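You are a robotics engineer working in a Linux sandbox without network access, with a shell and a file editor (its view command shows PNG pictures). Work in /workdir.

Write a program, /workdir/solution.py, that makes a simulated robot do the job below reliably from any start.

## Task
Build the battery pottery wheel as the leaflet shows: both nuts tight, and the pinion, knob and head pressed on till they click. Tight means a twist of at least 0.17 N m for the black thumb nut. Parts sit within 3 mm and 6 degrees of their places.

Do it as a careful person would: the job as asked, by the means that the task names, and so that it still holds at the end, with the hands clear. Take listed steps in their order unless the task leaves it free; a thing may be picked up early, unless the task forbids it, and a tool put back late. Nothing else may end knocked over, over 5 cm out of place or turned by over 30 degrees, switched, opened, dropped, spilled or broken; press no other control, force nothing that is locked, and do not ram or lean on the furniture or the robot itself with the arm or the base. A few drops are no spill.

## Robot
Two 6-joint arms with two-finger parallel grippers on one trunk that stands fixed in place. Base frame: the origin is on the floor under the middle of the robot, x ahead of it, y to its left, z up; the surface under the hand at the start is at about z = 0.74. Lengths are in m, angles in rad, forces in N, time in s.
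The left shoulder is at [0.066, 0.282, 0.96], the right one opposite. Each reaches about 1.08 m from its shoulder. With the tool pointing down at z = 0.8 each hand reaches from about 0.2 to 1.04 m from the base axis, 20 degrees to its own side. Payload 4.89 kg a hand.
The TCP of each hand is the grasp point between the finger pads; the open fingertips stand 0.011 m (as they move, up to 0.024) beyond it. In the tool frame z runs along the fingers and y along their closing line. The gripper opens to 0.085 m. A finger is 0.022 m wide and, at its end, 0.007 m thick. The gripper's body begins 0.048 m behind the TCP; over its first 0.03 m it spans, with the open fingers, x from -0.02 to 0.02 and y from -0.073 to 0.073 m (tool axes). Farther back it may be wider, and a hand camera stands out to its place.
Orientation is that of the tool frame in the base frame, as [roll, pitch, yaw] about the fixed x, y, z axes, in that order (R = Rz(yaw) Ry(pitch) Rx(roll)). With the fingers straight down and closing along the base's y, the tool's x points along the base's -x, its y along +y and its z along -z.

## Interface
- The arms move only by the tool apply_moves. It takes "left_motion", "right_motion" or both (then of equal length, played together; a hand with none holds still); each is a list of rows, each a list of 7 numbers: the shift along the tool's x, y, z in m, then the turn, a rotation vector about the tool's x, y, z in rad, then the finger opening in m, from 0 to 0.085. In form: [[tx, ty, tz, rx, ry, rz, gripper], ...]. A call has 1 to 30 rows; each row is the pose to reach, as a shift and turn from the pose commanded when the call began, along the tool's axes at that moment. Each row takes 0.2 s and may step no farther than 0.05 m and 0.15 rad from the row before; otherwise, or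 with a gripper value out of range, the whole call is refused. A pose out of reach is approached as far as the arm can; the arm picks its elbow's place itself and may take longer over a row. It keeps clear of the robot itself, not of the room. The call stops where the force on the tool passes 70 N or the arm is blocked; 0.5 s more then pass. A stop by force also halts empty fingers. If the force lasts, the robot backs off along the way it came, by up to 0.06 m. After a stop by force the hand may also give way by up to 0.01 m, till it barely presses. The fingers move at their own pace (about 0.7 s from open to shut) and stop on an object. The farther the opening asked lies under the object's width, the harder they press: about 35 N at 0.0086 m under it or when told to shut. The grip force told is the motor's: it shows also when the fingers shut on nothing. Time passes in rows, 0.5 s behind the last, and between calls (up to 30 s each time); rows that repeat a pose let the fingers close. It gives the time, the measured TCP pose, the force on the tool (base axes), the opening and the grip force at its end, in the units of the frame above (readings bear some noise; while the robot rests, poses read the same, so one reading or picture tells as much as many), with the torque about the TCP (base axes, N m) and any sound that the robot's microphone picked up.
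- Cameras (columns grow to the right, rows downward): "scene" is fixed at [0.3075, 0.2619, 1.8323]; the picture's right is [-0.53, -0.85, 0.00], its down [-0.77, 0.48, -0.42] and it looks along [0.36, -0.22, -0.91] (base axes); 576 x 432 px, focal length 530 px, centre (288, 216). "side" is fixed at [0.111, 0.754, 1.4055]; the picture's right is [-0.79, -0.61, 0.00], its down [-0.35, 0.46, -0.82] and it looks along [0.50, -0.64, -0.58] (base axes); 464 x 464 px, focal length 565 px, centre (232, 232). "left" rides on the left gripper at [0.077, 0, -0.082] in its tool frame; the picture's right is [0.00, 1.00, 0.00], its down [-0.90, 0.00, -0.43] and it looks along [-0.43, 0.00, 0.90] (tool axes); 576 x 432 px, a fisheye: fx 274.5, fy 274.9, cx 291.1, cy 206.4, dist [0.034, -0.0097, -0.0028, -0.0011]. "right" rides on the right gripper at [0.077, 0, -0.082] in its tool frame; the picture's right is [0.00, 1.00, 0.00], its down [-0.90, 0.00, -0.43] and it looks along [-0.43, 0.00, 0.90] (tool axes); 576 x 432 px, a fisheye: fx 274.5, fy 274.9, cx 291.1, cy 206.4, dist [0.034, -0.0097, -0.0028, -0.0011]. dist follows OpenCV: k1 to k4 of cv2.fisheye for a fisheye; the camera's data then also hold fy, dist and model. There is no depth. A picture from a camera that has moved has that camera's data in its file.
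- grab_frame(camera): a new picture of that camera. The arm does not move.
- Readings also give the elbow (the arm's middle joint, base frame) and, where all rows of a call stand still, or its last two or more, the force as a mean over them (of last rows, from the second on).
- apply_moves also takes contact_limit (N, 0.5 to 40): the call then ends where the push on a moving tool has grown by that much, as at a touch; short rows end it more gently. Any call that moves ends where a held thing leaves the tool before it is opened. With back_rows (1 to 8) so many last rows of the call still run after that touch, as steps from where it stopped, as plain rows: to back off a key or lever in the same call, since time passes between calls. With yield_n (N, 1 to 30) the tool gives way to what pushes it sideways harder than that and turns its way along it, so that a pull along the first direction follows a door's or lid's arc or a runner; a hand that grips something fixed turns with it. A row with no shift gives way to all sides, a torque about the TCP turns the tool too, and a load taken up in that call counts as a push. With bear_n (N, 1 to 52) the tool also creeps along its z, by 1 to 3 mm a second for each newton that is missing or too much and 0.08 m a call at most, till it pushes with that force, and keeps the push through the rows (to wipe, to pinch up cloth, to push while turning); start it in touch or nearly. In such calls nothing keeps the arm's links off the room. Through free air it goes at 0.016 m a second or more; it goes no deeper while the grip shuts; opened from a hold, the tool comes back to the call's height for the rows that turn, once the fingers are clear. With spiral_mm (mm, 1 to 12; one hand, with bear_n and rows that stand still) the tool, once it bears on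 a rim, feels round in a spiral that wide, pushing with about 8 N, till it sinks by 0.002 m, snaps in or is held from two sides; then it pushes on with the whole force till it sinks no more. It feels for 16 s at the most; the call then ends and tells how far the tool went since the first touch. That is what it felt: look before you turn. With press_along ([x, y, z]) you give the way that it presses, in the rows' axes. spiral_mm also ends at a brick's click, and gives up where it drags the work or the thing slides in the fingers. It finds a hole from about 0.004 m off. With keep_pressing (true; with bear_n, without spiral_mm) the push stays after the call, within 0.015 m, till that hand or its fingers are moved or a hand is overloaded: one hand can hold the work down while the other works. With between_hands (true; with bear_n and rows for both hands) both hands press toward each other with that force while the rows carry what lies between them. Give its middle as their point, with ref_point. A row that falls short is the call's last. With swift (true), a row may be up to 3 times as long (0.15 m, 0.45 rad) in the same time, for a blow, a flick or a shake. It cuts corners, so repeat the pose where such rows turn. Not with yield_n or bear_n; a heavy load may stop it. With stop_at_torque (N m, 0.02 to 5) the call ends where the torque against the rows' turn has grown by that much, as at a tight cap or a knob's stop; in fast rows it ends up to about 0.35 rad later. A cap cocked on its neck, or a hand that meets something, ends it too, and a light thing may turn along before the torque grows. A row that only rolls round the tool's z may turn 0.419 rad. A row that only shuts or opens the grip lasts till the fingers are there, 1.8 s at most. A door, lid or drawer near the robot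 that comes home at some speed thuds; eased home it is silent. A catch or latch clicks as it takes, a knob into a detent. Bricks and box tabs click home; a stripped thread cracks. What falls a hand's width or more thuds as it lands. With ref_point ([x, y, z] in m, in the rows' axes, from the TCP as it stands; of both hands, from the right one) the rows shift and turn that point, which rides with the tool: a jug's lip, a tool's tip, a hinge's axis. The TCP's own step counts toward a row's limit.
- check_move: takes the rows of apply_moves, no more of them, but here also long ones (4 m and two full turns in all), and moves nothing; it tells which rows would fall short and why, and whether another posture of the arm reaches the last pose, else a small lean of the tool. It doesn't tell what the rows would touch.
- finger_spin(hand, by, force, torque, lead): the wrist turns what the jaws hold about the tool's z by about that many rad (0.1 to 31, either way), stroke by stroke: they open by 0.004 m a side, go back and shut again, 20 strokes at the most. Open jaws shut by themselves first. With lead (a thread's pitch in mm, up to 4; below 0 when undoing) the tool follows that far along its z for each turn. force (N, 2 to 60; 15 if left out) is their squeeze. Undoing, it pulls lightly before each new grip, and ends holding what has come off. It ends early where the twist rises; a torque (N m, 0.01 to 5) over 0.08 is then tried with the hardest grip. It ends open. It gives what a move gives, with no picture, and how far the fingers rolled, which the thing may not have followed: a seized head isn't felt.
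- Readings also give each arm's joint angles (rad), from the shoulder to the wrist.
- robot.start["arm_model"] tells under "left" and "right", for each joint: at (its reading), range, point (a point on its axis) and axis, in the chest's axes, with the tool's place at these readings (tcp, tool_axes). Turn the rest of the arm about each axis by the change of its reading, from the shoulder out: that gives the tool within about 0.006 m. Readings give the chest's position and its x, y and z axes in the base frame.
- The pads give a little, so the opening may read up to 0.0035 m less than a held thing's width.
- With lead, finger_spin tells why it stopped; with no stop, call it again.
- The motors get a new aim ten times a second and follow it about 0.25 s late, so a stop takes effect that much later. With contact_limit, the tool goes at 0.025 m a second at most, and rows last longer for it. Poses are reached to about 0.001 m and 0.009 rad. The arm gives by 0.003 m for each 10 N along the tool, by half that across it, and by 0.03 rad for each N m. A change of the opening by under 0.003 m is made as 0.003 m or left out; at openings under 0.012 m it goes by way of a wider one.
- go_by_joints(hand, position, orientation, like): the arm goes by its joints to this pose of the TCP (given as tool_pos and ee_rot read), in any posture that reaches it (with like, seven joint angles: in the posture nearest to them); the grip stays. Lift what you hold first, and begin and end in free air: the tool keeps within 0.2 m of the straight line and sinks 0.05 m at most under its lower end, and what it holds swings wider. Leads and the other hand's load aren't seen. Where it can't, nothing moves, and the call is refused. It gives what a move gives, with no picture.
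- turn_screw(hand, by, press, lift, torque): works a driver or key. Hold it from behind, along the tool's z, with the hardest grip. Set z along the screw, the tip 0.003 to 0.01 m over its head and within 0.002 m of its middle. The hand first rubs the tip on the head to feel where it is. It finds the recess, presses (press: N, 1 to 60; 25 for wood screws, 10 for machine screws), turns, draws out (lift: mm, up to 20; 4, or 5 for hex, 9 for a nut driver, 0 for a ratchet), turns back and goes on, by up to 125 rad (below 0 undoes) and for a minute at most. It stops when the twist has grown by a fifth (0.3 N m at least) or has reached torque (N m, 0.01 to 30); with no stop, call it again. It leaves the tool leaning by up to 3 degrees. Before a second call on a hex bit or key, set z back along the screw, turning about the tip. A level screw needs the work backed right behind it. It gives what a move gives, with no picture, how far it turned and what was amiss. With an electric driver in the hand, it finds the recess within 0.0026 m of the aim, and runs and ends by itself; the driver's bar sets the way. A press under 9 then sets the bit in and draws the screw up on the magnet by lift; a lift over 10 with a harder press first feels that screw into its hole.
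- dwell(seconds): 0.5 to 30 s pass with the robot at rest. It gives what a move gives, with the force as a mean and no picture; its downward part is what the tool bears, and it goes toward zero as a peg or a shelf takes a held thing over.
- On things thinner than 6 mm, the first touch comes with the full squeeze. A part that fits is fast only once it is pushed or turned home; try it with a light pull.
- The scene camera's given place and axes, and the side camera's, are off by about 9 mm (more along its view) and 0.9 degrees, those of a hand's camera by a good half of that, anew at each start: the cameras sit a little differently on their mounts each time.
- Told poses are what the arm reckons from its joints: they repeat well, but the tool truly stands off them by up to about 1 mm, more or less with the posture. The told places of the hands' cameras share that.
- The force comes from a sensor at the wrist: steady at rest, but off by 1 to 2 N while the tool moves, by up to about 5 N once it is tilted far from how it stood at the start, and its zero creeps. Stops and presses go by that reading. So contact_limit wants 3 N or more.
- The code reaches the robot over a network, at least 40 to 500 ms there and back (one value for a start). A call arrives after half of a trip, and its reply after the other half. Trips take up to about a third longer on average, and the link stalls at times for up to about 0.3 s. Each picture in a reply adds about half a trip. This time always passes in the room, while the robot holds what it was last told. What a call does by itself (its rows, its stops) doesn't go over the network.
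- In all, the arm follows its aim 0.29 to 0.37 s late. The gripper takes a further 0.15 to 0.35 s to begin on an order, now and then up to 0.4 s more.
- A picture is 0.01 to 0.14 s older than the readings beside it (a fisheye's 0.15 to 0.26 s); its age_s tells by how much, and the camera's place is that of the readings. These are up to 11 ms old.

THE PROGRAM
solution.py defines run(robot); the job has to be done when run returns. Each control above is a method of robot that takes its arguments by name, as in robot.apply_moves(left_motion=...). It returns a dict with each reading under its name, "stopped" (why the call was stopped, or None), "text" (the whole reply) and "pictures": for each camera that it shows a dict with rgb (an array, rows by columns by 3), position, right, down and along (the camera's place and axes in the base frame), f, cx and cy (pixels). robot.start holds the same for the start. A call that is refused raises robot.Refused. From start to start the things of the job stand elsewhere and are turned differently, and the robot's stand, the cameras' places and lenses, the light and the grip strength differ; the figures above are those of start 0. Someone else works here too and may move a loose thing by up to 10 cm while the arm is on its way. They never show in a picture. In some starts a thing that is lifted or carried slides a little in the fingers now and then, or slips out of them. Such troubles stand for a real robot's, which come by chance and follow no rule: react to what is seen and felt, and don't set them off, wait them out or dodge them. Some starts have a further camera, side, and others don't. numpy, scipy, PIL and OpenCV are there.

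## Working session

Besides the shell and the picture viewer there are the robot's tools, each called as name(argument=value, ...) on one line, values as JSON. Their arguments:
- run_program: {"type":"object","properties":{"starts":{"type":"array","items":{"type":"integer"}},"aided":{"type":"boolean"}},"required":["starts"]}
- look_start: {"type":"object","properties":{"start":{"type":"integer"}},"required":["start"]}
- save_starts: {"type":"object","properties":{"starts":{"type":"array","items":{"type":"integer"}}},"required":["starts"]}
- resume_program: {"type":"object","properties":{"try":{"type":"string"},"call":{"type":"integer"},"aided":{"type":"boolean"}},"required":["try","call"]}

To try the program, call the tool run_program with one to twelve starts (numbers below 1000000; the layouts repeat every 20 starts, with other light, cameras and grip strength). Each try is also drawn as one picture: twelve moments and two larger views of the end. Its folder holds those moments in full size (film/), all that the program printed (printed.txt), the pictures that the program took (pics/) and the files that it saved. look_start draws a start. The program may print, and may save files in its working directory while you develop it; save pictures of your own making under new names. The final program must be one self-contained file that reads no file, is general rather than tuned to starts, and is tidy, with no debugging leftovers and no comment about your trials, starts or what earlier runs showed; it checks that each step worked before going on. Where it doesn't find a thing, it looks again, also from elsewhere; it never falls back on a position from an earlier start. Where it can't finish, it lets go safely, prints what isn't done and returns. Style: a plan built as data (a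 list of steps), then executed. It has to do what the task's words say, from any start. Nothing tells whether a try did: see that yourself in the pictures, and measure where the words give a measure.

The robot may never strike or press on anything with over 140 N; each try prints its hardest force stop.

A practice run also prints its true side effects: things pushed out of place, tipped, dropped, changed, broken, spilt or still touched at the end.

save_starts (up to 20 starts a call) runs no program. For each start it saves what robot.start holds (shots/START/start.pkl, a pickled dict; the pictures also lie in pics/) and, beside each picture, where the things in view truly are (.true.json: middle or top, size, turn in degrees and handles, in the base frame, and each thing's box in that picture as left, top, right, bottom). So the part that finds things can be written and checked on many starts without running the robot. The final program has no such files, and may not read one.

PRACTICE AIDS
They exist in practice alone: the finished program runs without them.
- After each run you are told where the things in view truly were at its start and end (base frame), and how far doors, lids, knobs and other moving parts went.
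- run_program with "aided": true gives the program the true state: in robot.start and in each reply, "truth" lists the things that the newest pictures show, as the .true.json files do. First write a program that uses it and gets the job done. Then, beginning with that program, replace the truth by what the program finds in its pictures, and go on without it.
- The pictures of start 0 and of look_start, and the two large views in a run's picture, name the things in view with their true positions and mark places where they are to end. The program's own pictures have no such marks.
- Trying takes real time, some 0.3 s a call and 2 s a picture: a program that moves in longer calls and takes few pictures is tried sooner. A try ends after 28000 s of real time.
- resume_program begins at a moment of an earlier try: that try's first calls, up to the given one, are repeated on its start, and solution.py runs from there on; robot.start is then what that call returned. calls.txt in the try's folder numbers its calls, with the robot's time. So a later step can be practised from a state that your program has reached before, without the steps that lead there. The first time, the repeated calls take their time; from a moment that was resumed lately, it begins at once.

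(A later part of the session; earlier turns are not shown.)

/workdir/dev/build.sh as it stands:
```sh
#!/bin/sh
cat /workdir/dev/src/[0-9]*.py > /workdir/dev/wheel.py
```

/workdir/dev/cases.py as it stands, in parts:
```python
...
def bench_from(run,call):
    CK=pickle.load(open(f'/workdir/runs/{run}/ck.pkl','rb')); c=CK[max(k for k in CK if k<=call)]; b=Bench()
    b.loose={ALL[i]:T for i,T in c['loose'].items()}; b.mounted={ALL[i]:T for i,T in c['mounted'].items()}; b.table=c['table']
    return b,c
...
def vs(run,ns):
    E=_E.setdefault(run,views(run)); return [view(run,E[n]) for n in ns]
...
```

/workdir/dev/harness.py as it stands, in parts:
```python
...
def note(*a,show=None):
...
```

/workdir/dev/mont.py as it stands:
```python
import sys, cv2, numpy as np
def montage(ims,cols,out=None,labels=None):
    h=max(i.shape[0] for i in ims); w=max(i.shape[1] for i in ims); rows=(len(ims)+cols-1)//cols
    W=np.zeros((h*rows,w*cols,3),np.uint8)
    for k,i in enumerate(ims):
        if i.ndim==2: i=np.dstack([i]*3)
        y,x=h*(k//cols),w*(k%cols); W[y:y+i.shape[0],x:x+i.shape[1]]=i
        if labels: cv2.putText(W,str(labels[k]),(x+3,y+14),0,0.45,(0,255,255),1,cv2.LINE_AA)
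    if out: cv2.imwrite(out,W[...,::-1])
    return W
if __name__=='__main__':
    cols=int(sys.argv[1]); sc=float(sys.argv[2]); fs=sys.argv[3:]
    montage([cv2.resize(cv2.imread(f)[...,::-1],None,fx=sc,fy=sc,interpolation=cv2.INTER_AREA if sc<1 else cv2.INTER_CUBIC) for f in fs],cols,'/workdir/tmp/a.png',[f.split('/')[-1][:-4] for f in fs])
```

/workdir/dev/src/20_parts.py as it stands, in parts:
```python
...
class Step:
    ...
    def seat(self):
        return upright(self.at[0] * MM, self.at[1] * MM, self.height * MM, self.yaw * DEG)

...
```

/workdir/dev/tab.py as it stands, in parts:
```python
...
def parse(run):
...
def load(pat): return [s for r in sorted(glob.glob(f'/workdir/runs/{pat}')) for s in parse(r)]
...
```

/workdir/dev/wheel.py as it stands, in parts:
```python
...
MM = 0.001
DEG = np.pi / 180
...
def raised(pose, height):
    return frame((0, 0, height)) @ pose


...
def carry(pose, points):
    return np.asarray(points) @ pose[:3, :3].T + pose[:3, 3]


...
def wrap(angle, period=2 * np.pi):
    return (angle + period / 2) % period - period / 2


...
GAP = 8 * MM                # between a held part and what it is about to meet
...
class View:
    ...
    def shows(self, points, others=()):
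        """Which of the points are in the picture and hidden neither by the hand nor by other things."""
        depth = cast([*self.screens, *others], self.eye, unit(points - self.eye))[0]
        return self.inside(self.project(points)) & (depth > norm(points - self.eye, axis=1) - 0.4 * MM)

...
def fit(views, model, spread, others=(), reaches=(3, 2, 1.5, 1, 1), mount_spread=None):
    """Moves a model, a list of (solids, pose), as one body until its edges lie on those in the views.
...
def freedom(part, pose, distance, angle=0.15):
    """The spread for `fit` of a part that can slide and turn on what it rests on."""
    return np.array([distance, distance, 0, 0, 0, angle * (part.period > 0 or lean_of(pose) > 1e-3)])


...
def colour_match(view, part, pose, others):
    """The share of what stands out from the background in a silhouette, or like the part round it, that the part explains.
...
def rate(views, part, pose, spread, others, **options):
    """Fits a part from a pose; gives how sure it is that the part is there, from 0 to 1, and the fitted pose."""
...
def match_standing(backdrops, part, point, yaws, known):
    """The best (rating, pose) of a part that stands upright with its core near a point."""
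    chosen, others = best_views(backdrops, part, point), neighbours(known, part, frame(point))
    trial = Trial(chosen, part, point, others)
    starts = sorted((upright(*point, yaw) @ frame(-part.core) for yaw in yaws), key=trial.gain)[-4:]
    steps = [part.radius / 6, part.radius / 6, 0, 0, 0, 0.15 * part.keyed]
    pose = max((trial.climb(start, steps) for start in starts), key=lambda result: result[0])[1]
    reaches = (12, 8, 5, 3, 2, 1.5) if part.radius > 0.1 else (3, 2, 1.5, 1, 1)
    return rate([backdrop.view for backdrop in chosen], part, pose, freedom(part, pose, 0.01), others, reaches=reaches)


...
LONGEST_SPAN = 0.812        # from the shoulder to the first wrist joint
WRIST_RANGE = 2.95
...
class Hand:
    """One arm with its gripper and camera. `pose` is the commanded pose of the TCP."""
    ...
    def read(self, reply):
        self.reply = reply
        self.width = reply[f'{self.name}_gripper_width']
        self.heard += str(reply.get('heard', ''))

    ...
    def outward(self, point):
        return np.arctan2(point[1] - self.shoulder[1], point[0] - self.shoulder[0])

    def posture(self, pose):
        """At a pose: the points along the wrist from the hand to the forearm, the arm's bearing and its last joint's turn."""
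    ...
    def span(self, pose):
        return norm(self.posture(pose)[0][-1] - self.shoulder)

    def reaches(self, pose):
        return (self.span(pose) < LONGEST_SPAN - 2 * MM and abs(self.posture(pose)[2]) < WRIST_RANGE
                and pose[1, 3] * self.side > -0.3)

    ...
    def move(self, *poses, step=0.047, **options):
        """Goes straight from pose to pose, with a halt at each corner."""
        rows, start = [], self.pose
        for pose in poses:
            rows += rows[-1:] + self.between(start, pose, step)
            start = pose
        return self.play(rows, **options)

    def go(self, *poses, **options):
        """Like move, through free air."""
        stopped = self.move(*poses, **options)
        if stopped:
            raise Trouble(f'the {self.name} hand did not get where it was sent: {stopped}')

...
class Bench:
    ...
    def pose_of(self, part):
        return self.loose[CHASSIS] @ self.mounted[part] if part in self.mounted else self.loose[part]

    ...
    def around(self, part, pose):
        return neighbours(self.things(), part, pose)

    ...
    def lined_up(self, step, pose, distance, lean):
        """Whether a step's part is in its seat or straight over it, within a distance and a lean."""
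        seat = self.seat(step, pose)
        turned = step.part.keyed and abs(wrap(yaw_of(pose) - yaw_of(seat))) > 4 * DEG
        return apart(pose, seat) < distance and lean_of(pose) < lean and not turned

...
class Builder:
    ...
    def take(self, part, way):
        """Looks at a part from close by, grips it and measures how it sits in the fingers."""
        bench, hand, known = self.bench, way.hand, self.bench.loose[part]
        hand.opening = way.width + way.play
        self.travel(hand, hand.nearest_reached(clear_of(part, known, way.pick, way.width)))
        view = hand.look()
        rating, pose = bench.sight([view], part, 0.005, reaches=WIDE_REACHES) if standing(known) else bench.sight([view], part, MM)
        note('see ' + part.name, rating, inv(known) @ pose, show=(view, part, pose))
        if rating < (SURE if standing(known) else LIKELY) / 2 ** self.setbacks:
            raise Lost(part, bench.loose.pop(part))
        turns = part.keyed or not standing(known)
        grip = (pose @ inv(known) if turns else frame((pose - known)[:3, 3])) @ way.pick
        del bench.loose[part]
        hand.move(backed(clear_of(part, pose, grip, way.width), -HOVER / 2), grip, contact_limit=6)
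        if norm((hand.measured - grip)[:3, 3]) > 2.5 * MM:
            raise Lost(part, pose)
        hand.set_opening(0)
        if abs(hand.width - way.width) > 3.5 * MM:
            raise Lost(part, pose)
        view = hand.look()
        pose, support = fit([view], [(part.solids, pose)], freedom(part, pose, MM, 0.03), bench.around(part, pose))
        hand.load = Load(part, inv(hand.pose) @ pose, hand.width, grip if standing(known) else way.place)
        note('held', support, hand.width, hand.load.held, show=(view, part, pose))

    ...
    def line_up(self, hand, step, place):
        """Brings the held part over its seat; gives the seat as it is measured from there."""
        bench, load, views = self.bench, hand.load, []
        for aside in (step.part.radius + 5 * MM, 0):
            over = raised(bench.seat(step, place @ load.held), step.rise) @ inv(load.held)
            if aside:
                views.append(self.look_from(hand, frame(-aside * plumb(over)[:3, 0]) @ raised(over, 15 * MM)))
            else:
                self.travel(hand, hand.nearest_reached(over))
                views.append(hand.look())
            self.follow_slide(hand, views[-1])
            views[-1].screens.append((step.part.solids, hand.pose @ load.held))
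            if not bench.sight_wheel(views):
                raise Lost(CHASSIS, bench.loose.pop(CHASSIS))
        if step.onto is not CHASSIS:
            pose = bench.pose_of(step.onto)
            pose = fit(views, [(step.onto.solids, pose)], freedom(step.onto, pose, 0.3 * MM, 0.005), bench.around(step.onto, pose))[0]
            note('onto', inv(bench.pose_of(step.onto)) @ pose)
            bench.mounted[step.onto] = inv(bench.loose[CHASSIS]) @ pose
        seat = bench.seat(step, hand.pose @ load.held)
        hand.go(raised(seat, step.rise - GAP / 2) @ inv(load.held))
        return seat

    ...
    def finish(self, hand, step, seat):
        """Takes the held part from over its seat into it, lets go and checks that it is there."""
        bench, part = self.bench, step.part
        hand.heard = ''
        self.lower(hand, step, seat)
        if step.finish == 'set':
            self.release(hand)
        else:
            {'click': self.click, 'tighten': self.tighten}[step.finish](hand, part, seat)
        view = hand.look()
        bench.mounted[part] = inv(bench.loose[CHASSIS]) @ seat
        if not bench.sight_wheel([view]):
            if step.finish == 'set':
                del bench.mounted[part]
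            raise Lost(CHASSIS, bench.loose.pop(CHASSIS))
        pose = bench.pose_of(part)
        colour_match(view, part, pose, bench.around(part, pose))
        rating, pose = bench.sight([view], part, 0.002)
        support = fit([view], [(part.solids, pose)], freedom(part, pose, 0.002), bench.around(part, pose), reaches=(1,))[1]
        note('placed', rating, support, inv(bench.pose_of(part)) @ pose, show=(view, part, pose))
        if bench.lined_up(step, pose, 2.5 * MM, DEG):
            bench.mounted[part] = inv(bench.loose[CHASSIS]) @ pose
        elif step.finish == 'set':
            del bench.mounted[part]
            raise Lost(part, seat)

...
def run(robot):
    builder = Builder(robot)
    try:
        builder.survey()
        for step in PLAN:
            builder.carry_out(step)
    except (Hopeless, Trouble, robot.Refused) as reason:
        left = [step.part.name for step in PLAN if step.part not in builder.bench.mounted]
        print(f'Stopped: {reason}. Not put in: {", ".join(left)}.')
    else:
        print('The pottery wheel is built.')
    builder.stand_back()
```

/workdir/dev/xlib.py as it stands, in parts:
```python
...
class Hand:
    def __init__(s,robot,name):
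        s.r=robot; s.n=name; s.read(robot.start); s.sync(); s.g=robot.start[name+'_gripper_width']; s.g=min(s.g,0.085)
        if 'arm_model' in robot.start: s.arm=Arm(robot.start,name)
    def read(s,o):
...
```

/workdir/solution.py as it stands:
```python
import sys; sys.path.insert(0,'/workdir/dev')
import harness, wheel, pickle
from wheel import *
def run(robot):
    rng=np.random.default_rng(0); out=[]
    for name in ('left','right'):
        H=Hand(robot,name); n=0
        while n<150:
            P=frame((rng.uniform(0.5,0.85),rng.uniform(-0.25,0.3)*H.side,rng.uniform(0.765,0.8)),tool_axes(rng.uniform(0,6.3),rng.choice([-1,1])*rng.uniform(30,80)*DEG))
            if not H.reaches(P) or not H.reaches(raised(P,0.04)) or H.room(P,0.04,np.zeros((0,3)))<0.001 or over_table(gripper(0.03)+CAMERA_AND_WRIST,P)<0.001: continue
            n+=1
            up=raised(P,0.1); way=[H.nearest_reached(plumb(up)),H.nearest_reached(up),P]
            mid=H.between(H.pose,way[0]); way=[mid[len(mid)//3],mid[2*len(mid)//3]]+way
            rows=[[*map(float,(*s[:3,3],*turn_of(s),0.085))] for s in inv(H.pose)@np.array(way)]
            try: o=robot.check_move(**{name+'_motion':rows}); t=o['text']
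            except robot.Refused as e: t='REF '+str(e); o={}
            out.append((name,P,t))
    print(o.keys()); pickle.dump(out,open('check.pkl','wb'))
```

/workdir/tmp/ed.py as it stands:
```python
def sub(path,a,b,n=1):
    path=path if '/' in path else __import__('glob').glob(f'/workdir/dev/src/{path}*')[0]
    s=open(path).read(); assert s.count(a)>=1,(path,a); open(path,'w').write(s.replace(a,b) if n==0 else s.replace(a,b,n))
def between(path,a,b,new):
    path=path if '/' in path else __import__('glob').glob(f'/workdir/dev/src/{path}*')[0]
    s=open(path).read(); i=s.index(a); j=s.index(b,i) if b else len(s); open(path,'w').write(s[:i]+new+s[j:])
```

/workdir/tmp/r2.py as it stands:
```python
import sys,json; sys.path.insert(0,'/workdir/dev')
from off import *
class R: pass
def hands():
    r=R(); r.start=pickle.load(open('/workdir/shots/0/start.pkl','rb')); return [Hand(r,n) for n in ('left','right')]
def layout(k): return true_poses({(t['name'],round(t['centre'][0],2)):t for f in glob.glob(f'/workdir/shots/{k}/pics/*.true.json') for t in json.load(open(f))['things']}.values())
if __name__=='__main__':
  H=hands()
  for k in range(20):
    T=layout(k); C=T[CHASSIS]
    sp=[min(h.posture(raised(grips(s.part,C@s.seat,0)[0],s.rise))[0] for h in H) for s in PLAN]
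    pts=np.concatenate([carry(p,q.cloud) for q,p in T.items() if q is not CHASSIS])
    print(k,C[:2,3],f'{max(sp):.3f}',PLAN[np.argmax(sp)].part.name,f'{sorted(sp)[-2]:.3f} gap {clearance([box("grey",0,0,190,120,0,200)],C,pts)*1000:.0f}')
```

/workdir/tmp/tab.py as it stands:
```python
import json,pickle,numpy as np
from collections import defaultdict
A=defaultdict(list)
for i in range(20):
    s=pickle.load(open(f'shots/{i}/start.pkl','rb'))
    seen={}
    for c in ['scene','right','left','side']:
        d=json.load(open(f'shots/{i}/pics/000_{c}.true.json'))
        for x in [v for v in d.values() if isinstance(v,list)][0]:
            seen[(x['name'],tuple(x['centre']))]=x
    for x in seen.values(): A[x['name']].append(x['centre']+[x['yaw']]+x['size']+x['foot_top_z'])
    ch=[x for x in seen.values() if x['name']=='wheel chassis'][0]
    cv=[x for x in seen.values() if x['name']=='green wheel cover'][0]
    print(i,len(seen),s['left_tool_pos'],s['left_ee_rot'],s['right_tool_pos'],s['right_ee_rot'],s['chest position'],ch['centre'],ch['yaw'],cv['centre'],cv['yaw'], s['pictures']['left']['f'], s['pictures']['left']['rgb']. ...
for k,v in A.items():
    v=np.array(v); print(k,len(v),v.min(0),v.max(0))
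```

```bash
cd /workdir; python - <<'E'
import pickle, numpy as np, collections
c=pickle.load(open('runs/013_start0/check.pkl','rb'))
print(len(c))
cnt=collections.Counter()
import re
for h,p,t in c:
    k=re.sub(r'[-\d.]+','#',t)[:230]
    cnt[k]+=1
for k,v in cnt.most_common(12): print(v,k)
E
cat tmp/d.py tmp/r3.py
```

```text
300
248 every row is in reach
13 left hand would fall short: row #, # (row #: the arm would meet the other arm; short by # m and # rad; another posture of the arm reaches the last pose)
12 left hand would fall short: row #, #, # (row #: the arm would meet the other arm; short by # m and # rad; another posture of the arm reaches the last pose)
6 left hand would fall short: row #, # (row #: the arm would meet the other arm; short by # m and # rad; no clear posture reaches the last pose from here; it does with the tool turned by [#, #, #] rad about the base axes)
5 left hand would fall short: row #, #, # (row #: the arm would meet the other arm; short by # m and # rad; no clear posture reaches the last pose from here; it does with the tool turned by [#, #, #] rad about the base axes)
5 right hand would fall short: row #, #, # (row #: joint # at its end (# is at the shoulder); short by # m and # rad; another posture of the arm reaches the last pose)
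4 left hand would fall short: row # (row #: the arm would meet the other arm; short by # m and # rad; another posture of the arm reaches the last pose)
2 right hand would fall short: row #, # (row #: the arm would meet the other arm; short by # m and # rad; another posture of the arm reaches the last pose)
1 left hand would fall short: row #, #, # (row #: joint # at its end (# is at the shoulder); short by # m and # rad; another posture of the arm reaches the last pose)
1 left hand would fall short: row # (row #: the arm would meet the robot's body; short by # m and # rad; another posture of the arm reaches the last pose)
1 left hand would fall short: row #, # (row #: the arm would meet the robot's body; short by # m and # rad; no clear posture reaches the last pose from here; it does with the tool turned by [#, #, #] rad about the base axes)
1 right hand would fall short: row #, #, # (row #: the arm would meet the other arm; short by # m and # rad; no clear posture reaches the last pose from here; it does with the tool turned by [#, #, #] rad about the base axes)
import sys; sys.path.insert(0,'/workdir/tmp')
from k import *
M=pickle.load(open('tmp/mounts.pkl','rb'))
for run in sys.argv[1:]:
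    R={}
    wheel.note=lambda *a,**kw: R.__setitem__(a[1][-6:]+str(len(R)),round(float(a[2]),2)) if a[0]=='found' else None
    if run<'007':
        V=load(run)
        for v in V: v.pose=v.told@M[int(run[-1]),v.hand]
    else: V=survey(run)
    tr=all_truth(V); t0=time.time()
    b=Bench(); b.table=table_outline(V)
    for g in ([CHASSIS],[LEAFLET],[s.part for s in PLAN]): b.find_standing(V,g)
    m1=[p.name for p in b.missing()]; b.find_standing(V,b.missing())
    e=max((float(round(min(apart(b.loose[p],tr[q]) for q in tr if q.name==p.name)*1000,1)),p.name) for p in tr if p in b.loose)
    n=len(b.loose); b.forget_gone(V)
    print(run,n,len(b.loose),sorted(R.items(),key=lambda x:x[1])[:3],'worst',e,round(time.time()-t0),m1,[p.name for p in b.missing()],flush=True)
import sys; sys.path.insert(0,'/workdir/tmp')
from r2 import *
wheel.note=lambda *a,**k:None
def builder(k):
    r=R(); r.start=pickle.load(open('/workdir/shots/0/start.pkl','rb')); B=Builder(r); T=layout(k)
    things=[t for f in glob.glob(f'/workdir/shots/{k}/pics/*.true.json') for t in json.load(open(f))['things']]
    B.bench.loose={p:upright(*q[:2,3],TABLE,yaw_of(q)) for p,q in T.items()}
    x=max(carry(q,p.cloud)[:,0].max() for p,q in T.items()); x0=min(q[0,3] for q in T.values())-0.04
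    B.bench.loose[LEAFLET]=upright(x0+0.58,T[CHASSIS][1,3],TABLE)
    B.bench.table=np.array([(x0,-0.6),(x0+0.7,-0.6),(x0+0.7,0.6),(x0,0.6)])
    return B
def restand(B,step):
    part=step.part; source=B.bench.loose[part]
    return way_to_table(B.hands,part,source,holds(part,source),B.bench.spots(part,source),B.bench.points([part]),lambda pose: lean_of(pose)>45*DEG or B.way_to_seat(step,upright(*pose[:2,3],TABLE,yaw_of(pose))).cost<np.inf)
if __name__=='__main__':
  for k in map(int,sys.argv[1:]):
    B=builder(k); b=B.bench; out=[]
    for s in PLAN:
        if s.part in b.loose:
            t0=time.time()
            if B.way_to_seat(s,b.seat(s)).cost==np.inf: out.append(f'PULL {s.part.name}')
            elif B.way_to_seat(s,b.loose[s.part]).cost==np.inf:
                w=restand(B,s); out.append(f'relay {s.part.name[-6:]} '+(f'{w.width*1000:.0f} {np.degrees(np.arccos(-w.pick[2,2])):.0f} {w.place[:2,3]}' if w.hand else 'FAIL')+f' {time.time()-t0:.0f}s')
            del b.loose[s.part]
        b.mounted[s.part]=s.seat
    print(k,out,flush=True)
```

```bash
cd /workdir; python - <<'E'
import sys; sys.path.insert(0,'dev')
import pickle, numpy as np, collections, wheel
from wheel import *
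c=pickle.load(open('runs/013_start0/check.pkl','rb'))
class R: pass
r=R(); r.start=pickle.load(open('shots/0/start.pkl','rb'))
H={n:Hand(r,n) for n in('left','right')}
ok=collections.Counter(); 
for h,p,t in c:
    lean=np.degrees(np.arccos(-p[2,2])); az=np.degrees(wrap(np.arctan2(p[1,2],p[0,2])-H[h].outward(p[:3,3])))
    good=t.startswith('every')
    ok[int(lean//10),good]+=1
    if not good and (h=='right' or 'other arm' not in t):
        print(h,p[:3,3].round(2),'lean %.0f az %.0f twist %.2f span %.2f'%(lean,az,H[h].posture(p)[2],H[h].span(p)),t[20:150])
print(sorted(ok.items()))
print(r.start['arm_model']['left'])
E
(python tmp/d.py 012_start0 012_start3 012_start13 012_start17 011_start2 011_start5 011_start9 > tmp/d.txt 2>&1 &) ; python tmp/r3.py $(seq 0 19)
```

```text
left [ 0.67 -0.05  0.79] lean 58 az 27 twist 2.92 span 0.54  short: row 3, 4, 5 (row 3: joint 6 at its end (1 is at the shoulder); short by 0.009 m and 0.367 rad; another posture of the arm 
left [0.5  0.18 0.77] lean 60 az 71 twist 1.93 span 0.38  short: row 5 (row 5: the arm would meet the robot's body; short by 0.083 m and 0.017 rad; another posture of the arm reaches the 
left [0.68 0.28 0.77] lean 68 az 71 twist 2.06 span 0.51  short: row 4, 5 (row 4: the arm would meet the robot's body; short by 0.0 m and 0.192 rad; no clear posture reaches the last pose
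right [0.7  0.18 0.77] lean 37 az -100 twist 1.80 span 0.80 l short: row 4, 5 (row 4: the arm would meet the other arm; short by 0.0 m and 0.559 rad; another posture of the arm reaches the l
right [0.57 0.13 0.78] lean 40 az -27 twist -2.86 span 0.52 l short: row 3, 4, 5 (row 3: joint 6 at its end (1 is at the shoulder); short by 0.009 m and 0.367 rad; another posture of the arm
right [0.67 0.21 0.78] lean 69 az -83 twist -1.62 span 0.77 l short: row 3, 4, 5 (row 3: the arm would meet the other arm; short by 0.005 m and 0.017 rad; no clear posture reaches the last p
right [ 0.83 -0.1   0.78] lean 35 az -21 twist -2.94 span 0.62 l short: row 3, 4, 5 (row 3: joint 6 at its end (1 is at the shoulder); short by 0.005 m and 0.279 rad; another posture of the arm
right [0.52 0.11 0.78] lean 45 az 141 twist -2.86 span 0.76 l short: row 3, 4, 5 (row 3: joint 6 at its end (1 is at the shoulder); short by 0.011 m and 0.541 rad; another posture of the arm
right [0.74 0.12 0.79] lean 57 az -29 twist -2.88 span 0.63 l short: row 3, 4, 5 (row 3: joint 6 at its end (1 is at the shoulder); short by 0.009 m and 0.419 rad; another posture of the arm
right [ 0.53 -0.27  0.77] lean 71 az -84 twist -1.30 span 0.41 l short: row 4, 5 (row 4: the arm would meet the robot's body; short by 0.0 m and 0.087 rad; no clear posture reaches the last pos
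right [0.75 0.15 0.79] lean 56 az -79 twist -1.77 span 0.77 l short: row 4, 5 (row 4: the arm would meet the other arm; short by 0.0 m and 0.855 rad; another posture of the arm reaches the l
right [0.82 0.11 0.79] lean 59 az -30 twist -2.88 span 0.70 l short: row 3, 4, 5 (row 3: joint 6 at its end (1 is at the shoulder); short by 0.01 m and 0.454 rad; another posture of the arm 
[((3, False), 17), ((3, True), 83), ((4, False), 12), ((4, True), 76), ((5, False), 13), ((5, True), 52), ((6, False), 8), ((6, True), 20), ((7, False), 2), ((7, True), 17)]
{'at': [-0.04241, 0.3625, 0.0, 1.40359, 1.76558, 1.57045, -0.04224], 'range': [[-2.96706, 2.96706], [-1.65806, 1.95477], [0.0, 0.0], [0.03491, 2.86234], [-1.15192, 4.76475], [-2.96706, 2.96706], [-3.05433, 3.05433]], 'point': [[0.06, 0.42, 0.0], [0.0658, 0.2821, 0.0], [0.0658, 0.2821, 0.0], [0.2109, 0.4194, 0.3974], [0.5951, 0.4357, 0.3213], [0.6005, 0.3088, 0.3213], [0.7003, 0.313, 0.2212]], 'axis': [[0.0, 0.0, -1.0], [-0.0423, 0.9991, 0.0], [0.0, 0.0, 0.0], [-0.0423, 0.9991, 0.0], [0.0423, -0.9991, 0.0], [0.9991, 0.0423, -0.0005], [0.0005, 0.0003, 1.0]], 'slides': [False, False, False, False, False, False, False], 'tcp': [0.7002, 0.3129, 0.0792], 'tool_axes': [[-1.0, -0.0001, 0.0005], [-0.0001, 1.0, -0.0003], [-0.0005, -0.0003, -1.0]]}
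0 []
1 []
2 []
3 []
4 []
5 ['PULL thumb nut']
6 []
7 []
8 []
9 ['relay ontrol 30 10 [0.59 0.  ] 11s']
10 []
11 []
12 []
13 []
14 []
15 []
16 []
17 ['relay mb nut 25 0 [0.61 0.  ] 4s']
18 []
19 []
```

```bash
cd /workdir; cat dev/tab.py; grep -h placed runs/01[12]_*/notes.txt | head -3; python dev/tab.py '01[12]*' placed:0 placed:1 held:0 2>&1 | cut -c1-230; cat tmp/d.txt
```

```text
import sys,re,glob,collections
import numpy as np
def parse(run):
    steps=[];cur=None
    for l in open(f'{run}/notes.txt'):
        m=re.match(r'\[(\d+) (\d+)s p(\d+)\] +(.*)',l)
        if not m: continue
        t=m[4]; nums=[float(x) for x in re.findall(r'-?\d+\.?\d*(?:e-?\d+)?',t.replace('load3','loadx'))]
        if t.startswith('way '):
            cur={'part':re.match(r'way (.*) (left|right)',t)[1],'run':run.split('start')[-1],'call':int(m[1]),'lean':nums[-1]}; steps.append(cur)
        elif cur is not None: cur.setdefault(t.split()[0],[]).append(nums); cur[t.split()[0]+'_p']=int(m[3]); cur['txt']=cur.get('txt','')+t
    return steps
def load(pat): return [s for r in sorted(glob.glob(f'/workdir/runs/{pat}')) for s in parse(r)]
if __name__=='__main__':
    S=load(sys.argv[1])
    for key in sys.argv[2:]:
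        k,idx=key.split(':'); idx=[int(i) for i in idx.split(',')]; print('--',key)
        for p in dict.fromkeys(s['part'] for s in S):
            print(f'{p[-9:]:10s}',' '.join('/'.join(f'{s[k][0][i]:.2f}'.lstrip('0') if abs(s[k][0][i])<1 and i==0 and k not in('down','truth','felt') else f'{s[k][0][i]:.1f}' for i in idx) for s in S if s['part']==p and k in s))
[47 133s p19] placed 0.44 0.61 [-0.4 0.1 0. 0. 0. 2.8]
[64 166s p24] placed 0.67 0.83 [-1.4 -0.2 0. 0. 0. 1.6]
[117 274s p36] placed 0.14 0.44 [-0.1 -0.1 0. 0. 0. 0. ]
-- placed:0
d control  .44 .38 .37 .43 .38 .32 .41
tery pack  .67 .66 .53 .64 .48 .61 .64
motor      .14 .00 .20 .14
pinion     .33 .38 .42
t bearing  .48 .47 .26 .50 .42 .49 .34
er sleeve  .00 .12 .06
dler gear  .49 .50
ndle gear  .34 .43
cover      .50 .54 .57
peed knob  .19 .24 .20
thumb nut  .35 .41 .37
slip pan   .41 .37
heel head  .58
uide post  .21 .36
guide arm  .24 .33
-- placed:1
d control  0.6 0.5 0.6 0.6 0.6 0.5 0.6
tery pack  0.8 0.8 0.8 0.8 0.6 0.8 0.8
motor      0.4 0.5 0.5 0.5
pinion     0.4 0.4 0.5
t bearing  0.7 0.6 0.6 0.7 0.6 0.7 0.6
er sleeve  0.3 0.5 0.5
dler gear  0.6 0.6
ndle gear  0.5 0.6
cover      0.6 0.6 0.7
peed knob  0.4 0.4 0.4
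thumb nut  0.6 0.7 0.6
slip pan   0.6 0.5
heel head  0.7
uide post  0.5 0.5
guide arm  0.4 0.4
-- held:0
d control  .36 .42 .52 .46 .36 .37 .40 .49 .39 .39 .44 .45
tery pack  .48 .55 .55 .60 .57 .66 .35 .63 .58 .55 .62
motor      .31 .33 .30 .31 .34 .27 .31 .27 .29 .33 .31 .31
pinion     .13 .23 .21 .19 .20 .16
t bearing  .61 .56 .65 .59 .61 .58 .59 .58 .57 .59 .61 .57
er sleeve  .47 .46 .45 .44 .41 .64 .47 .46
dler gear  .34 .35
ndle gear  .30 .31
cover      .67 .64 .52 .70 .70 .64 .71
peed knob  .42 .42 .39 .40
thumb nut  .49 .61 .54 .46 .60 .44
slip pan   .53 .51 .51
heel head  .52
uide post  .28 .30 .29
guide arm  .63 .55 .50
012_start0 18 18 [('r gear16', 0.28), ('pinion17', 0.28), ('eaflet1', 0.46)] worst (1.3, 'thumb nut') 39 [] []
012_start3 18 18 [('r gear17', 0.26), ('pinion16', 0.3), ('l head15', 0.4)] worst (2.1, 'slip pan') 38 [] []
012_start13 18 18 [('pinion16', 0.27), ('e post15', 0.36), ('r gear14', 0.39)] worst (1.9, 'thrust bearing') 40 ['motor'] []
012_start17 18 18 [('pinion17', 0.28), ('l head16', 0.34), ('e gear15', 0.39)] worst (1.2, 'idler gear') 40 [] []
Traceback (most recent call last):
  File "/workdir/tmp/d.py", line 10, in <module>
    else: V=survey(run)
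            ~~~~~~^^^^^
  File "/workdir/tmp/k.py", line 8, in survey
    later=next(e for n,e in E.items() if n>14 and e['hand']==hand); mount=inv(later['told'])@later['pose']
StopIteration
```

```bash
cd /workdir; cat dev/off.py; cat dev/cases.py; cat tmp/k.py
```

```text
import os; os.environ['OMP_NUM_THREADS']=os.environ['OPENBLAS_NUM_THREADS']='1'
import sys,pickle,glob,time; sys.path.insert(0,'/workdir/dev')
import wheel
from wheel import *
from mont import montage
np.set_printoptions(suppress=True,precision=2,linewidth=170)
NAMES={'wheel chassis':CHASSIS,'battery pack':BATTERY,'blue speed control':CONTROL,'motor':MOTOR,'black spacer sleeve':SLEEVE,'brass thrust bearing':BEARING,'yellow idler gear':IDLER,'spindle gear':SPINDLE_GEAR,'green wheel cover':COVER,'purple slip pan':PAN,'teal guide post':POST,'teal guide arm':GUIDE_ARM,'red pinion':PINION,'white speed knob':KNOB}
def true_poses(truth):
    out={}; nuts=list(NUTS)
    for t in truth:
        if t['name']=='black thumb nut':
            if not nuts: continue
            p=nuts.pop(0)
        elif t['name'] in NAMES: p=NAMES[t['name']]
        else: continue
        T=upright(*t['centre'][:2],t['foot_top_z'][0],np.radians(t['yaw']))
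        if p is GUIDE_ARM: T=T@frame((-0.0227,0,0))
        out[p]=T
    return out
def load(run,tags=None):
    V=[]
    for e in pickle.load(open(f'/workdir/runs/{run}/log.pkl','rb')):
        if tags and e['tag'] not in tags: continue
        v=View(e['cam'],told_pose(e['cam']),np.eye(4),frame(e['mp'],e['mR']),min(e['w'],0.085)); v.tag=e['tag']; v.hand=e['hand']; v.truth=e['truth']; V.append(v)
    return V
def all_truth(V):
    d={}
    for v in V:
        for t in v.truth or []: d[(t['name'],round(t['centre'][0],2),round(t['centre'][1],2))]=t
    return true_poses(d.values())
def overlay(v,solids,T,size=500,others=(),margin=8):
    p,n,_=v.edges([(solids,T)],others); uv=v.project(p); a=v.project(carry(T,outline(solids,np.array([0,0,1.]),0.004)[0]))
    c=(a.max(0)+a.min(0))/2; h=(a.max(0)-a.min(0)).max()/2+margin; s=size/2/h
    im=cv2.warpAffine(v.rgb,np.array([[s,0,size/2-s*c[0]],[0,s,size/2-s*c[1]]]),(size,size),flags=cv2.INTER_CUBIC)
    for q in (uv-c)*s+size/2: cv2.circle(im,tuple((q*16).astype(int)),12,(255,0,255),-1,cv2.LINE_AA,4)
    return im
def six(T): return np.r_[T[:3,3],turn_of(T)]*1000
def views(run):
    """Views of a harness run, by picture number."""
    import cv2
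    V={}
    for e in pickle.load(open(f'/workdir/runs/{run}/views.pkl','rb')):
        V[e['n']]=e
    return V
def view(run,e):
    import cv2
    rgb=cv2.imread(sorted((f for f in glob.glob(f'/workdir/runs/{run}/pics/*.png') if '/000_' not in f),key=lambda f:int(f.split('/')[-1].split('_')[0]))[e['n']-1])[...,::-1].copy()
    v=View(dict(rgb=rgb,f=e['focal'][0],fy=e['focal'][1],cx=e['centre'][0],cy=e['centre'][1],dist=e['dist'][:4][::-1]),e['told'],inv(e['told'])@e['pose'],e['tool'],min(e['w'],0.085))
    v.truth=e['truth']; v.hand=e['hand']; return v
"""Offline cases: the state after each drop, with the views that followed."""
import re,pickle,glob
import off, harness, wheel
from off import *
ALL=harness.ALL
def bench_from(run,call):
    CK=pickle.load(open(f'/workdir/runs/{run}/ck.pkl','rb')); c=CK[max(k for k in CK if k<=call)]; b=Bench()
    b.loose={ALL[i]:T for i,T in c['loose'].items()}; b.mounted={ALL[i]:T for i,T in c['mounted'].items()}; b.table=c['table']
    return b,c
def drops(run):
    out=[]
    for l in open(f'/workdir/runs/{run}/notes.txt'):
        m=re.match(r'\[(\d+) \d+s p(\d+)\] DROP ([a-z ]+) \d',l)
        if m: out.append((run,int(m[1]),int(m[2]),m[3]))
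    return out
def case(run,call,pic,name):
    b,c=bench_from(run,call); part=next(st.part for st in PLAN if st.part.name==name and st.part in b.loose); del b.loose[part]
    return b,part
_E={}
def vs(run,ns):
    E=_E.setdefault(run,views(run)); return [view(run,E[n]) for n in ns]
def truth(V,part,b=None):
    ts=[t for v in V for t in v.truth or [] if NAMES.get(t['name']) is part or 'nut' in t['name'] and 'nut' in part.name]
    if b and 'nut' in part.name: ts=[t for t in ts if all(norm(carry(T,p.middle)-t['centre'])>0.008 for p,T in b.things() if 'nut' in p.name)]
    return ts[-1] if ts else None
def crop(v,point,radius,size=200):
    c=v.project(np.array(point)); h=radius*v.focal[0]/norm(v.eye-point); s=size/2/h
    return cv2.warpAffine(v.rgb,np.array([[s,0,size/2-s*c[0]],[0,s,size/2-s*c[1]]]),(size,size),flags=cv2.INTER_CUBIC)
import sys,json; sys.path.insert(0,'/workdir/dev')
from off import *
wheel.note=lambda *a,**kw: None
ims=[];lab=[]
def survey(run):
    E=views(run); V=[view(run,E[n]) for n in range(1,15)]
    for hand,first,last in (('left',0,7),('right',7,14)):
        later=next(e for n,e in E.items() if n>14 and e['hand']==hand); mount=inv(later['told'])@later['pose']
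        err=[float(l.split()[-1]) for l in open(f'/workdir/runs/{run}/notes.txt') if 'calibrated '+hand in l][0]
        for v in V[first:last]: v.pose=raised(v.told@mount,-err)
    return V
if __name__=='__main__':
  for k,part in ((6,BEARING),(10,BEARING),(4,HEAD),(6,HEAD)):
    V=survey(f'009_start{k}'); tr=all_truth(V)
    b=Bench(); b.find(V,[CHASSIS,LEAFLET],WORK_AREA); known=b.things(); B=[Backdrop(v,known) for v in V]
    F=sorted(find_standing(B,part,WORK_AREA,known),key=lambda m:-m[0])
    print(k,part.name,[(round(r,2),p[:2,3].round(3)) for r,p in F],tr.get(part,np.eye(4))[:2,3])
    p=tr.get(part,F[0][1])
    for x in best_views(B,part,p[:3,3],4):
        v=x.view; r,P=rate([v],part,p,sliding(part,0.003),[])
        ims.append(overlay(v,part.solids,P,200)); lab.append(f'{k} {r:.2f} c{colour_match(v,part,P,[]):.2f}')
  montage(ims,7,'tmp/a.png',lab)
```

```bash
cd /workdir; cat > tmp/p1.py <<'E'
import sys; sys.path.insert(0,'/workdir/dev')
from cases import *
import collections
wheel.note=lambda *a,**k:None
P=collections.defaultdict(list); A=collections.defaultdict(list)
for run in sys.argv[1:]:
    CK=pickle.load(open(f'runs/{run}/ck.pkl','rb')) if glob.glob(f'runs/{run}/ck.pkl') else None
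    if not CK: continue
    for l in open(f'runs/{run}/notes.txt'):
        m=re.match(r'\[(\d+) \d+s p(\d+)\] placed',l)
        if not m: continue
        call,pic=int(m[1]),int(m[2])
        nxt=[k for k in CK if k>=call]
        if not nxt: continue
        b,_=bench_from(run,min(nxt)); b0,_=bench_from(run,call-1)
        new=[p for p in b.mounted if p not in b0.mounted]
        if not new: continue
        v=vs(run,[pic])[0]
        def sup(part,pose):
            oth=b.around(part,pose)
            colour_match(v,part,pose,oth)
            r,p=rate([v],part,pose,freedom(part,pose,0.002),oth)
            return round(fit([v],[(part.solids,p)],freedom(part,p,0.002),oth,reaches=(1,))[1],2),round(r,2)
        P[new[0].name].append(sup(new[0],b.pose_of(new[0])))
        k=[s.part for s in PLAN].index(new[0])
        for s in PLAN[k+1:k+3]:
            if s.part not in b.mounted and (s.onto is CHASSIS or s.onto in b.mounted) and (not s.meshes or s.meshes in b.mounted):
                pose=b.seat(s)
                if v.shows(carry(pose,s.part.cloud)).mean()>0.6: A[s.part.name].append(sup(s.part,pose))
for s in PLAN: print(s.part.name,'P',' '.join('%.2f/%.2f'%x for x in P[s.part.name]),'  A',' '.join('%.2f/%.2f'%x for x in A[s.part.name]))
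E
python tmp/p1.py 012_start0 012_start3 012_start13 012_start17
```

```text
speed control P 0.55/0.42 0.61/0.43 0.53/0.38 0.47/0.33   A 
battery pack P 0.78/0.66 0.81/0.66 0.64/0.49 0.78/0.65   A 0.13/0.00 0.24/0.00 0.23/0.00 0.13/0.00
motor P 0.45/0.13   A 0.04/0.00 0.04/0.00 0.05/0.00 0.05/0.00 0.05/0.00 0.01/0.00 0.04/0.00 0.04/0.00
pinion P    A 0.04/0.00
thrust bearing P 0.69/0.53 0.61/0.38 0.64/0.45 0.65/0.52   A 0.02/0.00
spacer sleeve P 0.53/0.12   A 0.10/0.00 0.12/0.00 0.13/0.00 0.11/0.00
idler gear P    A 
spindle gear P    A 
cover P 0.69/0.59   A 
speed knob P 0.41/0.22   A 
thumb nut P 0.64/0.40   A 0.04/0.00
thumb nut P 0.64/0.40   A 0.04/0.00
slip pan P 0.46/0.40   A 
wheel head P    A 
guide post P 0.50/0.38   A 
guide arm P    A 0.08/0.00
```

```bash
cd /workdir
python - <<'E'
import sys; sys.path.insert(0,'tmp')
from ed import *
sub('50','''        return (self.span(pose) < LONGEST_SPAN - 2 * MM and abs(self.posture(pose)[2]) < WRIST_RANGE
                and pose[1, 3] * self.side > -0.3)''','''        spare_twist = WRIST_RANGE - abs(self.posture(pose)[2]) - 0.6 * (1 + pose[2, 2])     # to lean, the wrist needs more
        return self.span(pose) < LONGEST_SPAN - 2 * MM and spare_twist > 0 and pose[1, 3] * self.side > -0.3''')
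sub('70','''        pose, support = fit([view], [(part.solids, pose)], freedom(part, pose, MM, 0.03), bench.around(part, pose))
''','''        pose = fit([view], [(part.solids, pose)], freedom(part, pose, MM, 0.03), bench.around(part, pose))[0]
''')
sub('70',"note('held', support, hand.width","note('held', 0.0, hand.width")
sub('70','''        pose = bench.pose_of(part)
        colour_match(view, part, pose, bench.around(part, pose))
        rating, pose''','''        rating, pose''')
sub('70',"if bench.lined_up(step, pose, 2.5 * MM, DEG):","if rating + support > 0.25 and bench.lined_up(step, pose, 2.5 * MM, DEG):")
sub('70',"hand.go(raised(seat, step.rise - GAP / 2) @ inv(load.held))","hand.move(raised(seat, step.rise - GAP / 2) @ inv(load.held), contact_limit=8)")
sub('70',"    except (Hopeless, Trouble, robot.Refused) as reason:\n        left","    except Exception as reason:     # whatever it was, the hands must let go\n        note('STOP', repr(reason), __import__('traceback').format_exc()[-60:], open('trace.txt', 'w').write(__import__('traceback').format_exc()))\n        left")
E
cat > dev/tidy.py <<'E'
import re,subprocess
subprocess.run(['sh','/workdir/dev/build.sh'])
s=open('/workdir/dev/wheel.py').read()
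s=re.sub(r'(?m)^ *note\(.*\n','',s)
assert 'note(' not in s
compile(s,'solution.py','exec')
open('/workdir/solution.py','w').write(s)
print(len(s.split('\n')),'lines; long:',[(i+1,len(l)) for i,l in enumerate(s.split('\n')) if len(l)>125])
E
python dev/tidy.py; python -m pyflakes solution.py 2>&1 | head; python -m pycodestyle --version 2>&1 | head -1
```

```text
1790 lines; long: [(646, 126), (753, 131), (763, 131), (830, 129), (834, 128), (947, 126), (1180, 134), (1284, 126), (1493, 131), (1530, 127), (1558, 134), (1570, 151)]
python3.13: No module named pyflakes
python3.13: No module named pycodestyle
```

```bash
cd /workdir; awk 'length>120{print FILENAME":"FNR": "$0}' dev/src/*.py | grep -v "note(" | sed 's/dev.src.//; s/_[a-z]*.py//' ; cat > dev/unused.py <<'E'
import ast,re,collections
s=open('/workdir/solution.py').read(); t=ast.parse(s)
words=collections.Counter(re.findall(r'[A-Za-z_]\w*',re.sub(r'#.*','',s)))
for n in ast.walk(t):
    names=[]
    if isinstance(n,(ast.FunctionDef,ast.ClassDef)): names=[n.name]
    elif isinstance(n,(ast.Import,ast.ImportFrom)): names=[a.asname or a.name for a in n.names]
    elif isinstance(n,ast.Name) and isinstance(n.ctx,ast.Store) and n.id.isupper(): names=[n.id]
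    elif isinstance(n,ast.Attribute) and isinstance(n.ctx,ast.Store): names=[n.attr]
    for x in names:
        if words[x]<2 and not x.startswith('__'): print('unused',x)
    if isinstance(n,ast.FunctionDef):
        st={m.id for m in ast.walk(n) if isinstance(m,ast.Name) and isinstance(m.ctx,ast.Store)}|{a.arg for a in n.args.args}
        ld={m.id for m in ast.walk(n) if isinstance(m,ast.Name) and isinstance(m.ctx,ast.Load)}
        for x in st-ld-{'_','self'}: print('unused in',n.name,x)
E
python dev/unused.py
```

```text
10:161:         nearer = (t > 0) & (t < best) & (np.hypot(x, y) < np.interp(abs(wrap(np.arctan2(y, x), self.pitch)), *self.flank))
10:242:     points += [gear.rim * (1, 1, z / Gear.LEVEL) for gear in solids if isinstance(gear, Gear) for z in (0, Gear.THICKNESS)]
20:7:     'white': ((252, 246, 238), (170, 148, 122), (290, 285, 275)), 'steel': ((183, 165, 150), (80, 73, 68), (240, 235, 230)),
20:10:     'yellow': ((238, 196, 60), (155, 105, 15), (280, 245, 115)), 'green': ((181, 231, 191), (99, 120, 88), (215, 265, 225)),
20:80: BEARING = Part('thrust bearing', [rod('brass', [(12, 9)], bore=4.7)], [Handle(24, 5.5)], tips=2, reversible=True, rights=50)
20:85: SPINDLE_GEAR = Part('spindle gear', [Gear('white', 24, 21.4, 25.9), rod('white', [(8, 37.8), (4.9, 47)], 8), socket(4.2)],
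20:96:     Lathe('purple', [(18.6, 0), (43, 0), (50, 27), (46.8, 27), (40.6, 3), (21.7, 3), (21.7, 13), (18.6, 13), (18.6, 0)]),
30:125:         strength = self.contrast(pixels[:, None] + offsets[:, None] * normals[:, None], normals[:, None], steps[:, None])
40:49:         self.open &= view.inside(pixels) & (cast(view.screens, view.eye, rays.reshape(-1, 3))[1].reshape(self.open.shape) < 0)
40:58:     """Of the allowed points of a lattice, those on which the views agree that something of the part's colour is there."""
40:83:             pixels = view.project(point) + lattice((-radius, -radius), (radius, radius), max(1, radius / 22)).reshape(-1, 2)
40:118:     """The share of what stands out from the background in a silhouette, or like the part round it, that the part explains.
40:156:     pose, support = max((fit(views, [(part.solids, pose @ upright(0, 0, 0, phase * part.period * DEG))], spread, others, **options)
40:166:     return [(thing.solids, at) for thing, at in known if thing is not part and apart(at, pose) < thing.radius + part.radius + 0.05]
40:233:         starts = [upright(*point, heading * DEG) @ frame(axes=rot([0, tilt * DEG, 0])) @ upright(0, 0, 0, spin * DEG) @ inv(core)
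40:237:     for axis in [0, 1, 2, 0, 1, 2] if part.keyed else [0, 0]:      # much the same outline shows when it is turned round or over
50:96:         """At a pose: the points along the wrist from the hand to the forearm, the arm's bearing and its last joint's turn."""
50:109:         spare_twist = WRIST_RANGE - abs(self.posture(pose)[2]) - 0.6 * (1 + pose[2, 2])     # to lean, the wrist needs more
50:144:             rows = [[*map(float, (*step[:3, 3], *turn_of(step), self.opening))] for step in inv(start) @ np.array(batch)]
60:54:     """The best way for a hand to move an upright part by its first handle, given how far it must rise from the target."""
60:115:     """Some (width, hold) by which a part that lies on the table with this direction up can be brought nearer to upright."""
60:127:     """A way to put a part, by one of the usable holds, on the first spot that has room and at which its pose `suits`."""
60:136:                     choices.append((cost + extra + awkward + 0.06 / play, Way(0, hand, width, source @ hold, play=play), hold, stand))
65:89:         """Strikes out the loose things whose places these views show well, but without them; tells whether there were any."""
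65:124:                 grid = self.grid((*self.table.min(0), level), (*self.table.max(0), level), max(3 * MM, part.radius / 12))
70:30:             return corners, corners[:1] + [pose for a, b in zip(corners, corners[1:]) for pose in hand.between(a, b, 0.015)]
70:66:         hand = min(self.hands, key=lambda hand: norm(hand.shoulder - point) + 0.1 * (apart(hand.pose, hand.rest) < 0.02))
70:78:                             reaches=(10, 8, 6, 4, 3, 2, 1.5, 1, 1), mount_spread=[0.005, 0.005, 0.01, 0.012, 0.012, 0.012])
70:128:         """Looks all over the table and on the wheel, if need be from several places, until the wanted things are known."""
70:149:         rating, pose = bench.sight([view], part, 0.005, reaches=WIDE_REACHES) if standing(known) else bench.sight([view], part, MM)
70:189:         fits = [fit([view], [(part.solids, raised(pose, -slide * MM))], [0, 0, 0.003, 0, 0, 0], others) for slide in (0, 3, 6)]
70:218:             pose = fit(views, [(step.onto.solids, pose)], freedom(step.onto, pose, 0.3 * MM, 0.005), bench.around(step.onto, pose))[0]
70:231:             turns = np.array([1, 2, 1, 0, -1, -2, -1, 0]) * step.part.period * DEG / 4 if step.part.period <= 90 else np.array([1, 0, -1, 0]) * 2 * DEG
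70:317:         support = fit([view], [(part.solids, pose)], freedom(part, pose, 0.002), bench.around(part, pose), reaches=(1,))[1]
70:357:             way = cheapest(upright_way(hand, part, pose, pose, 0, lean, points) for part, pose in handles for lean in LEANS)
unused in curves eye
```

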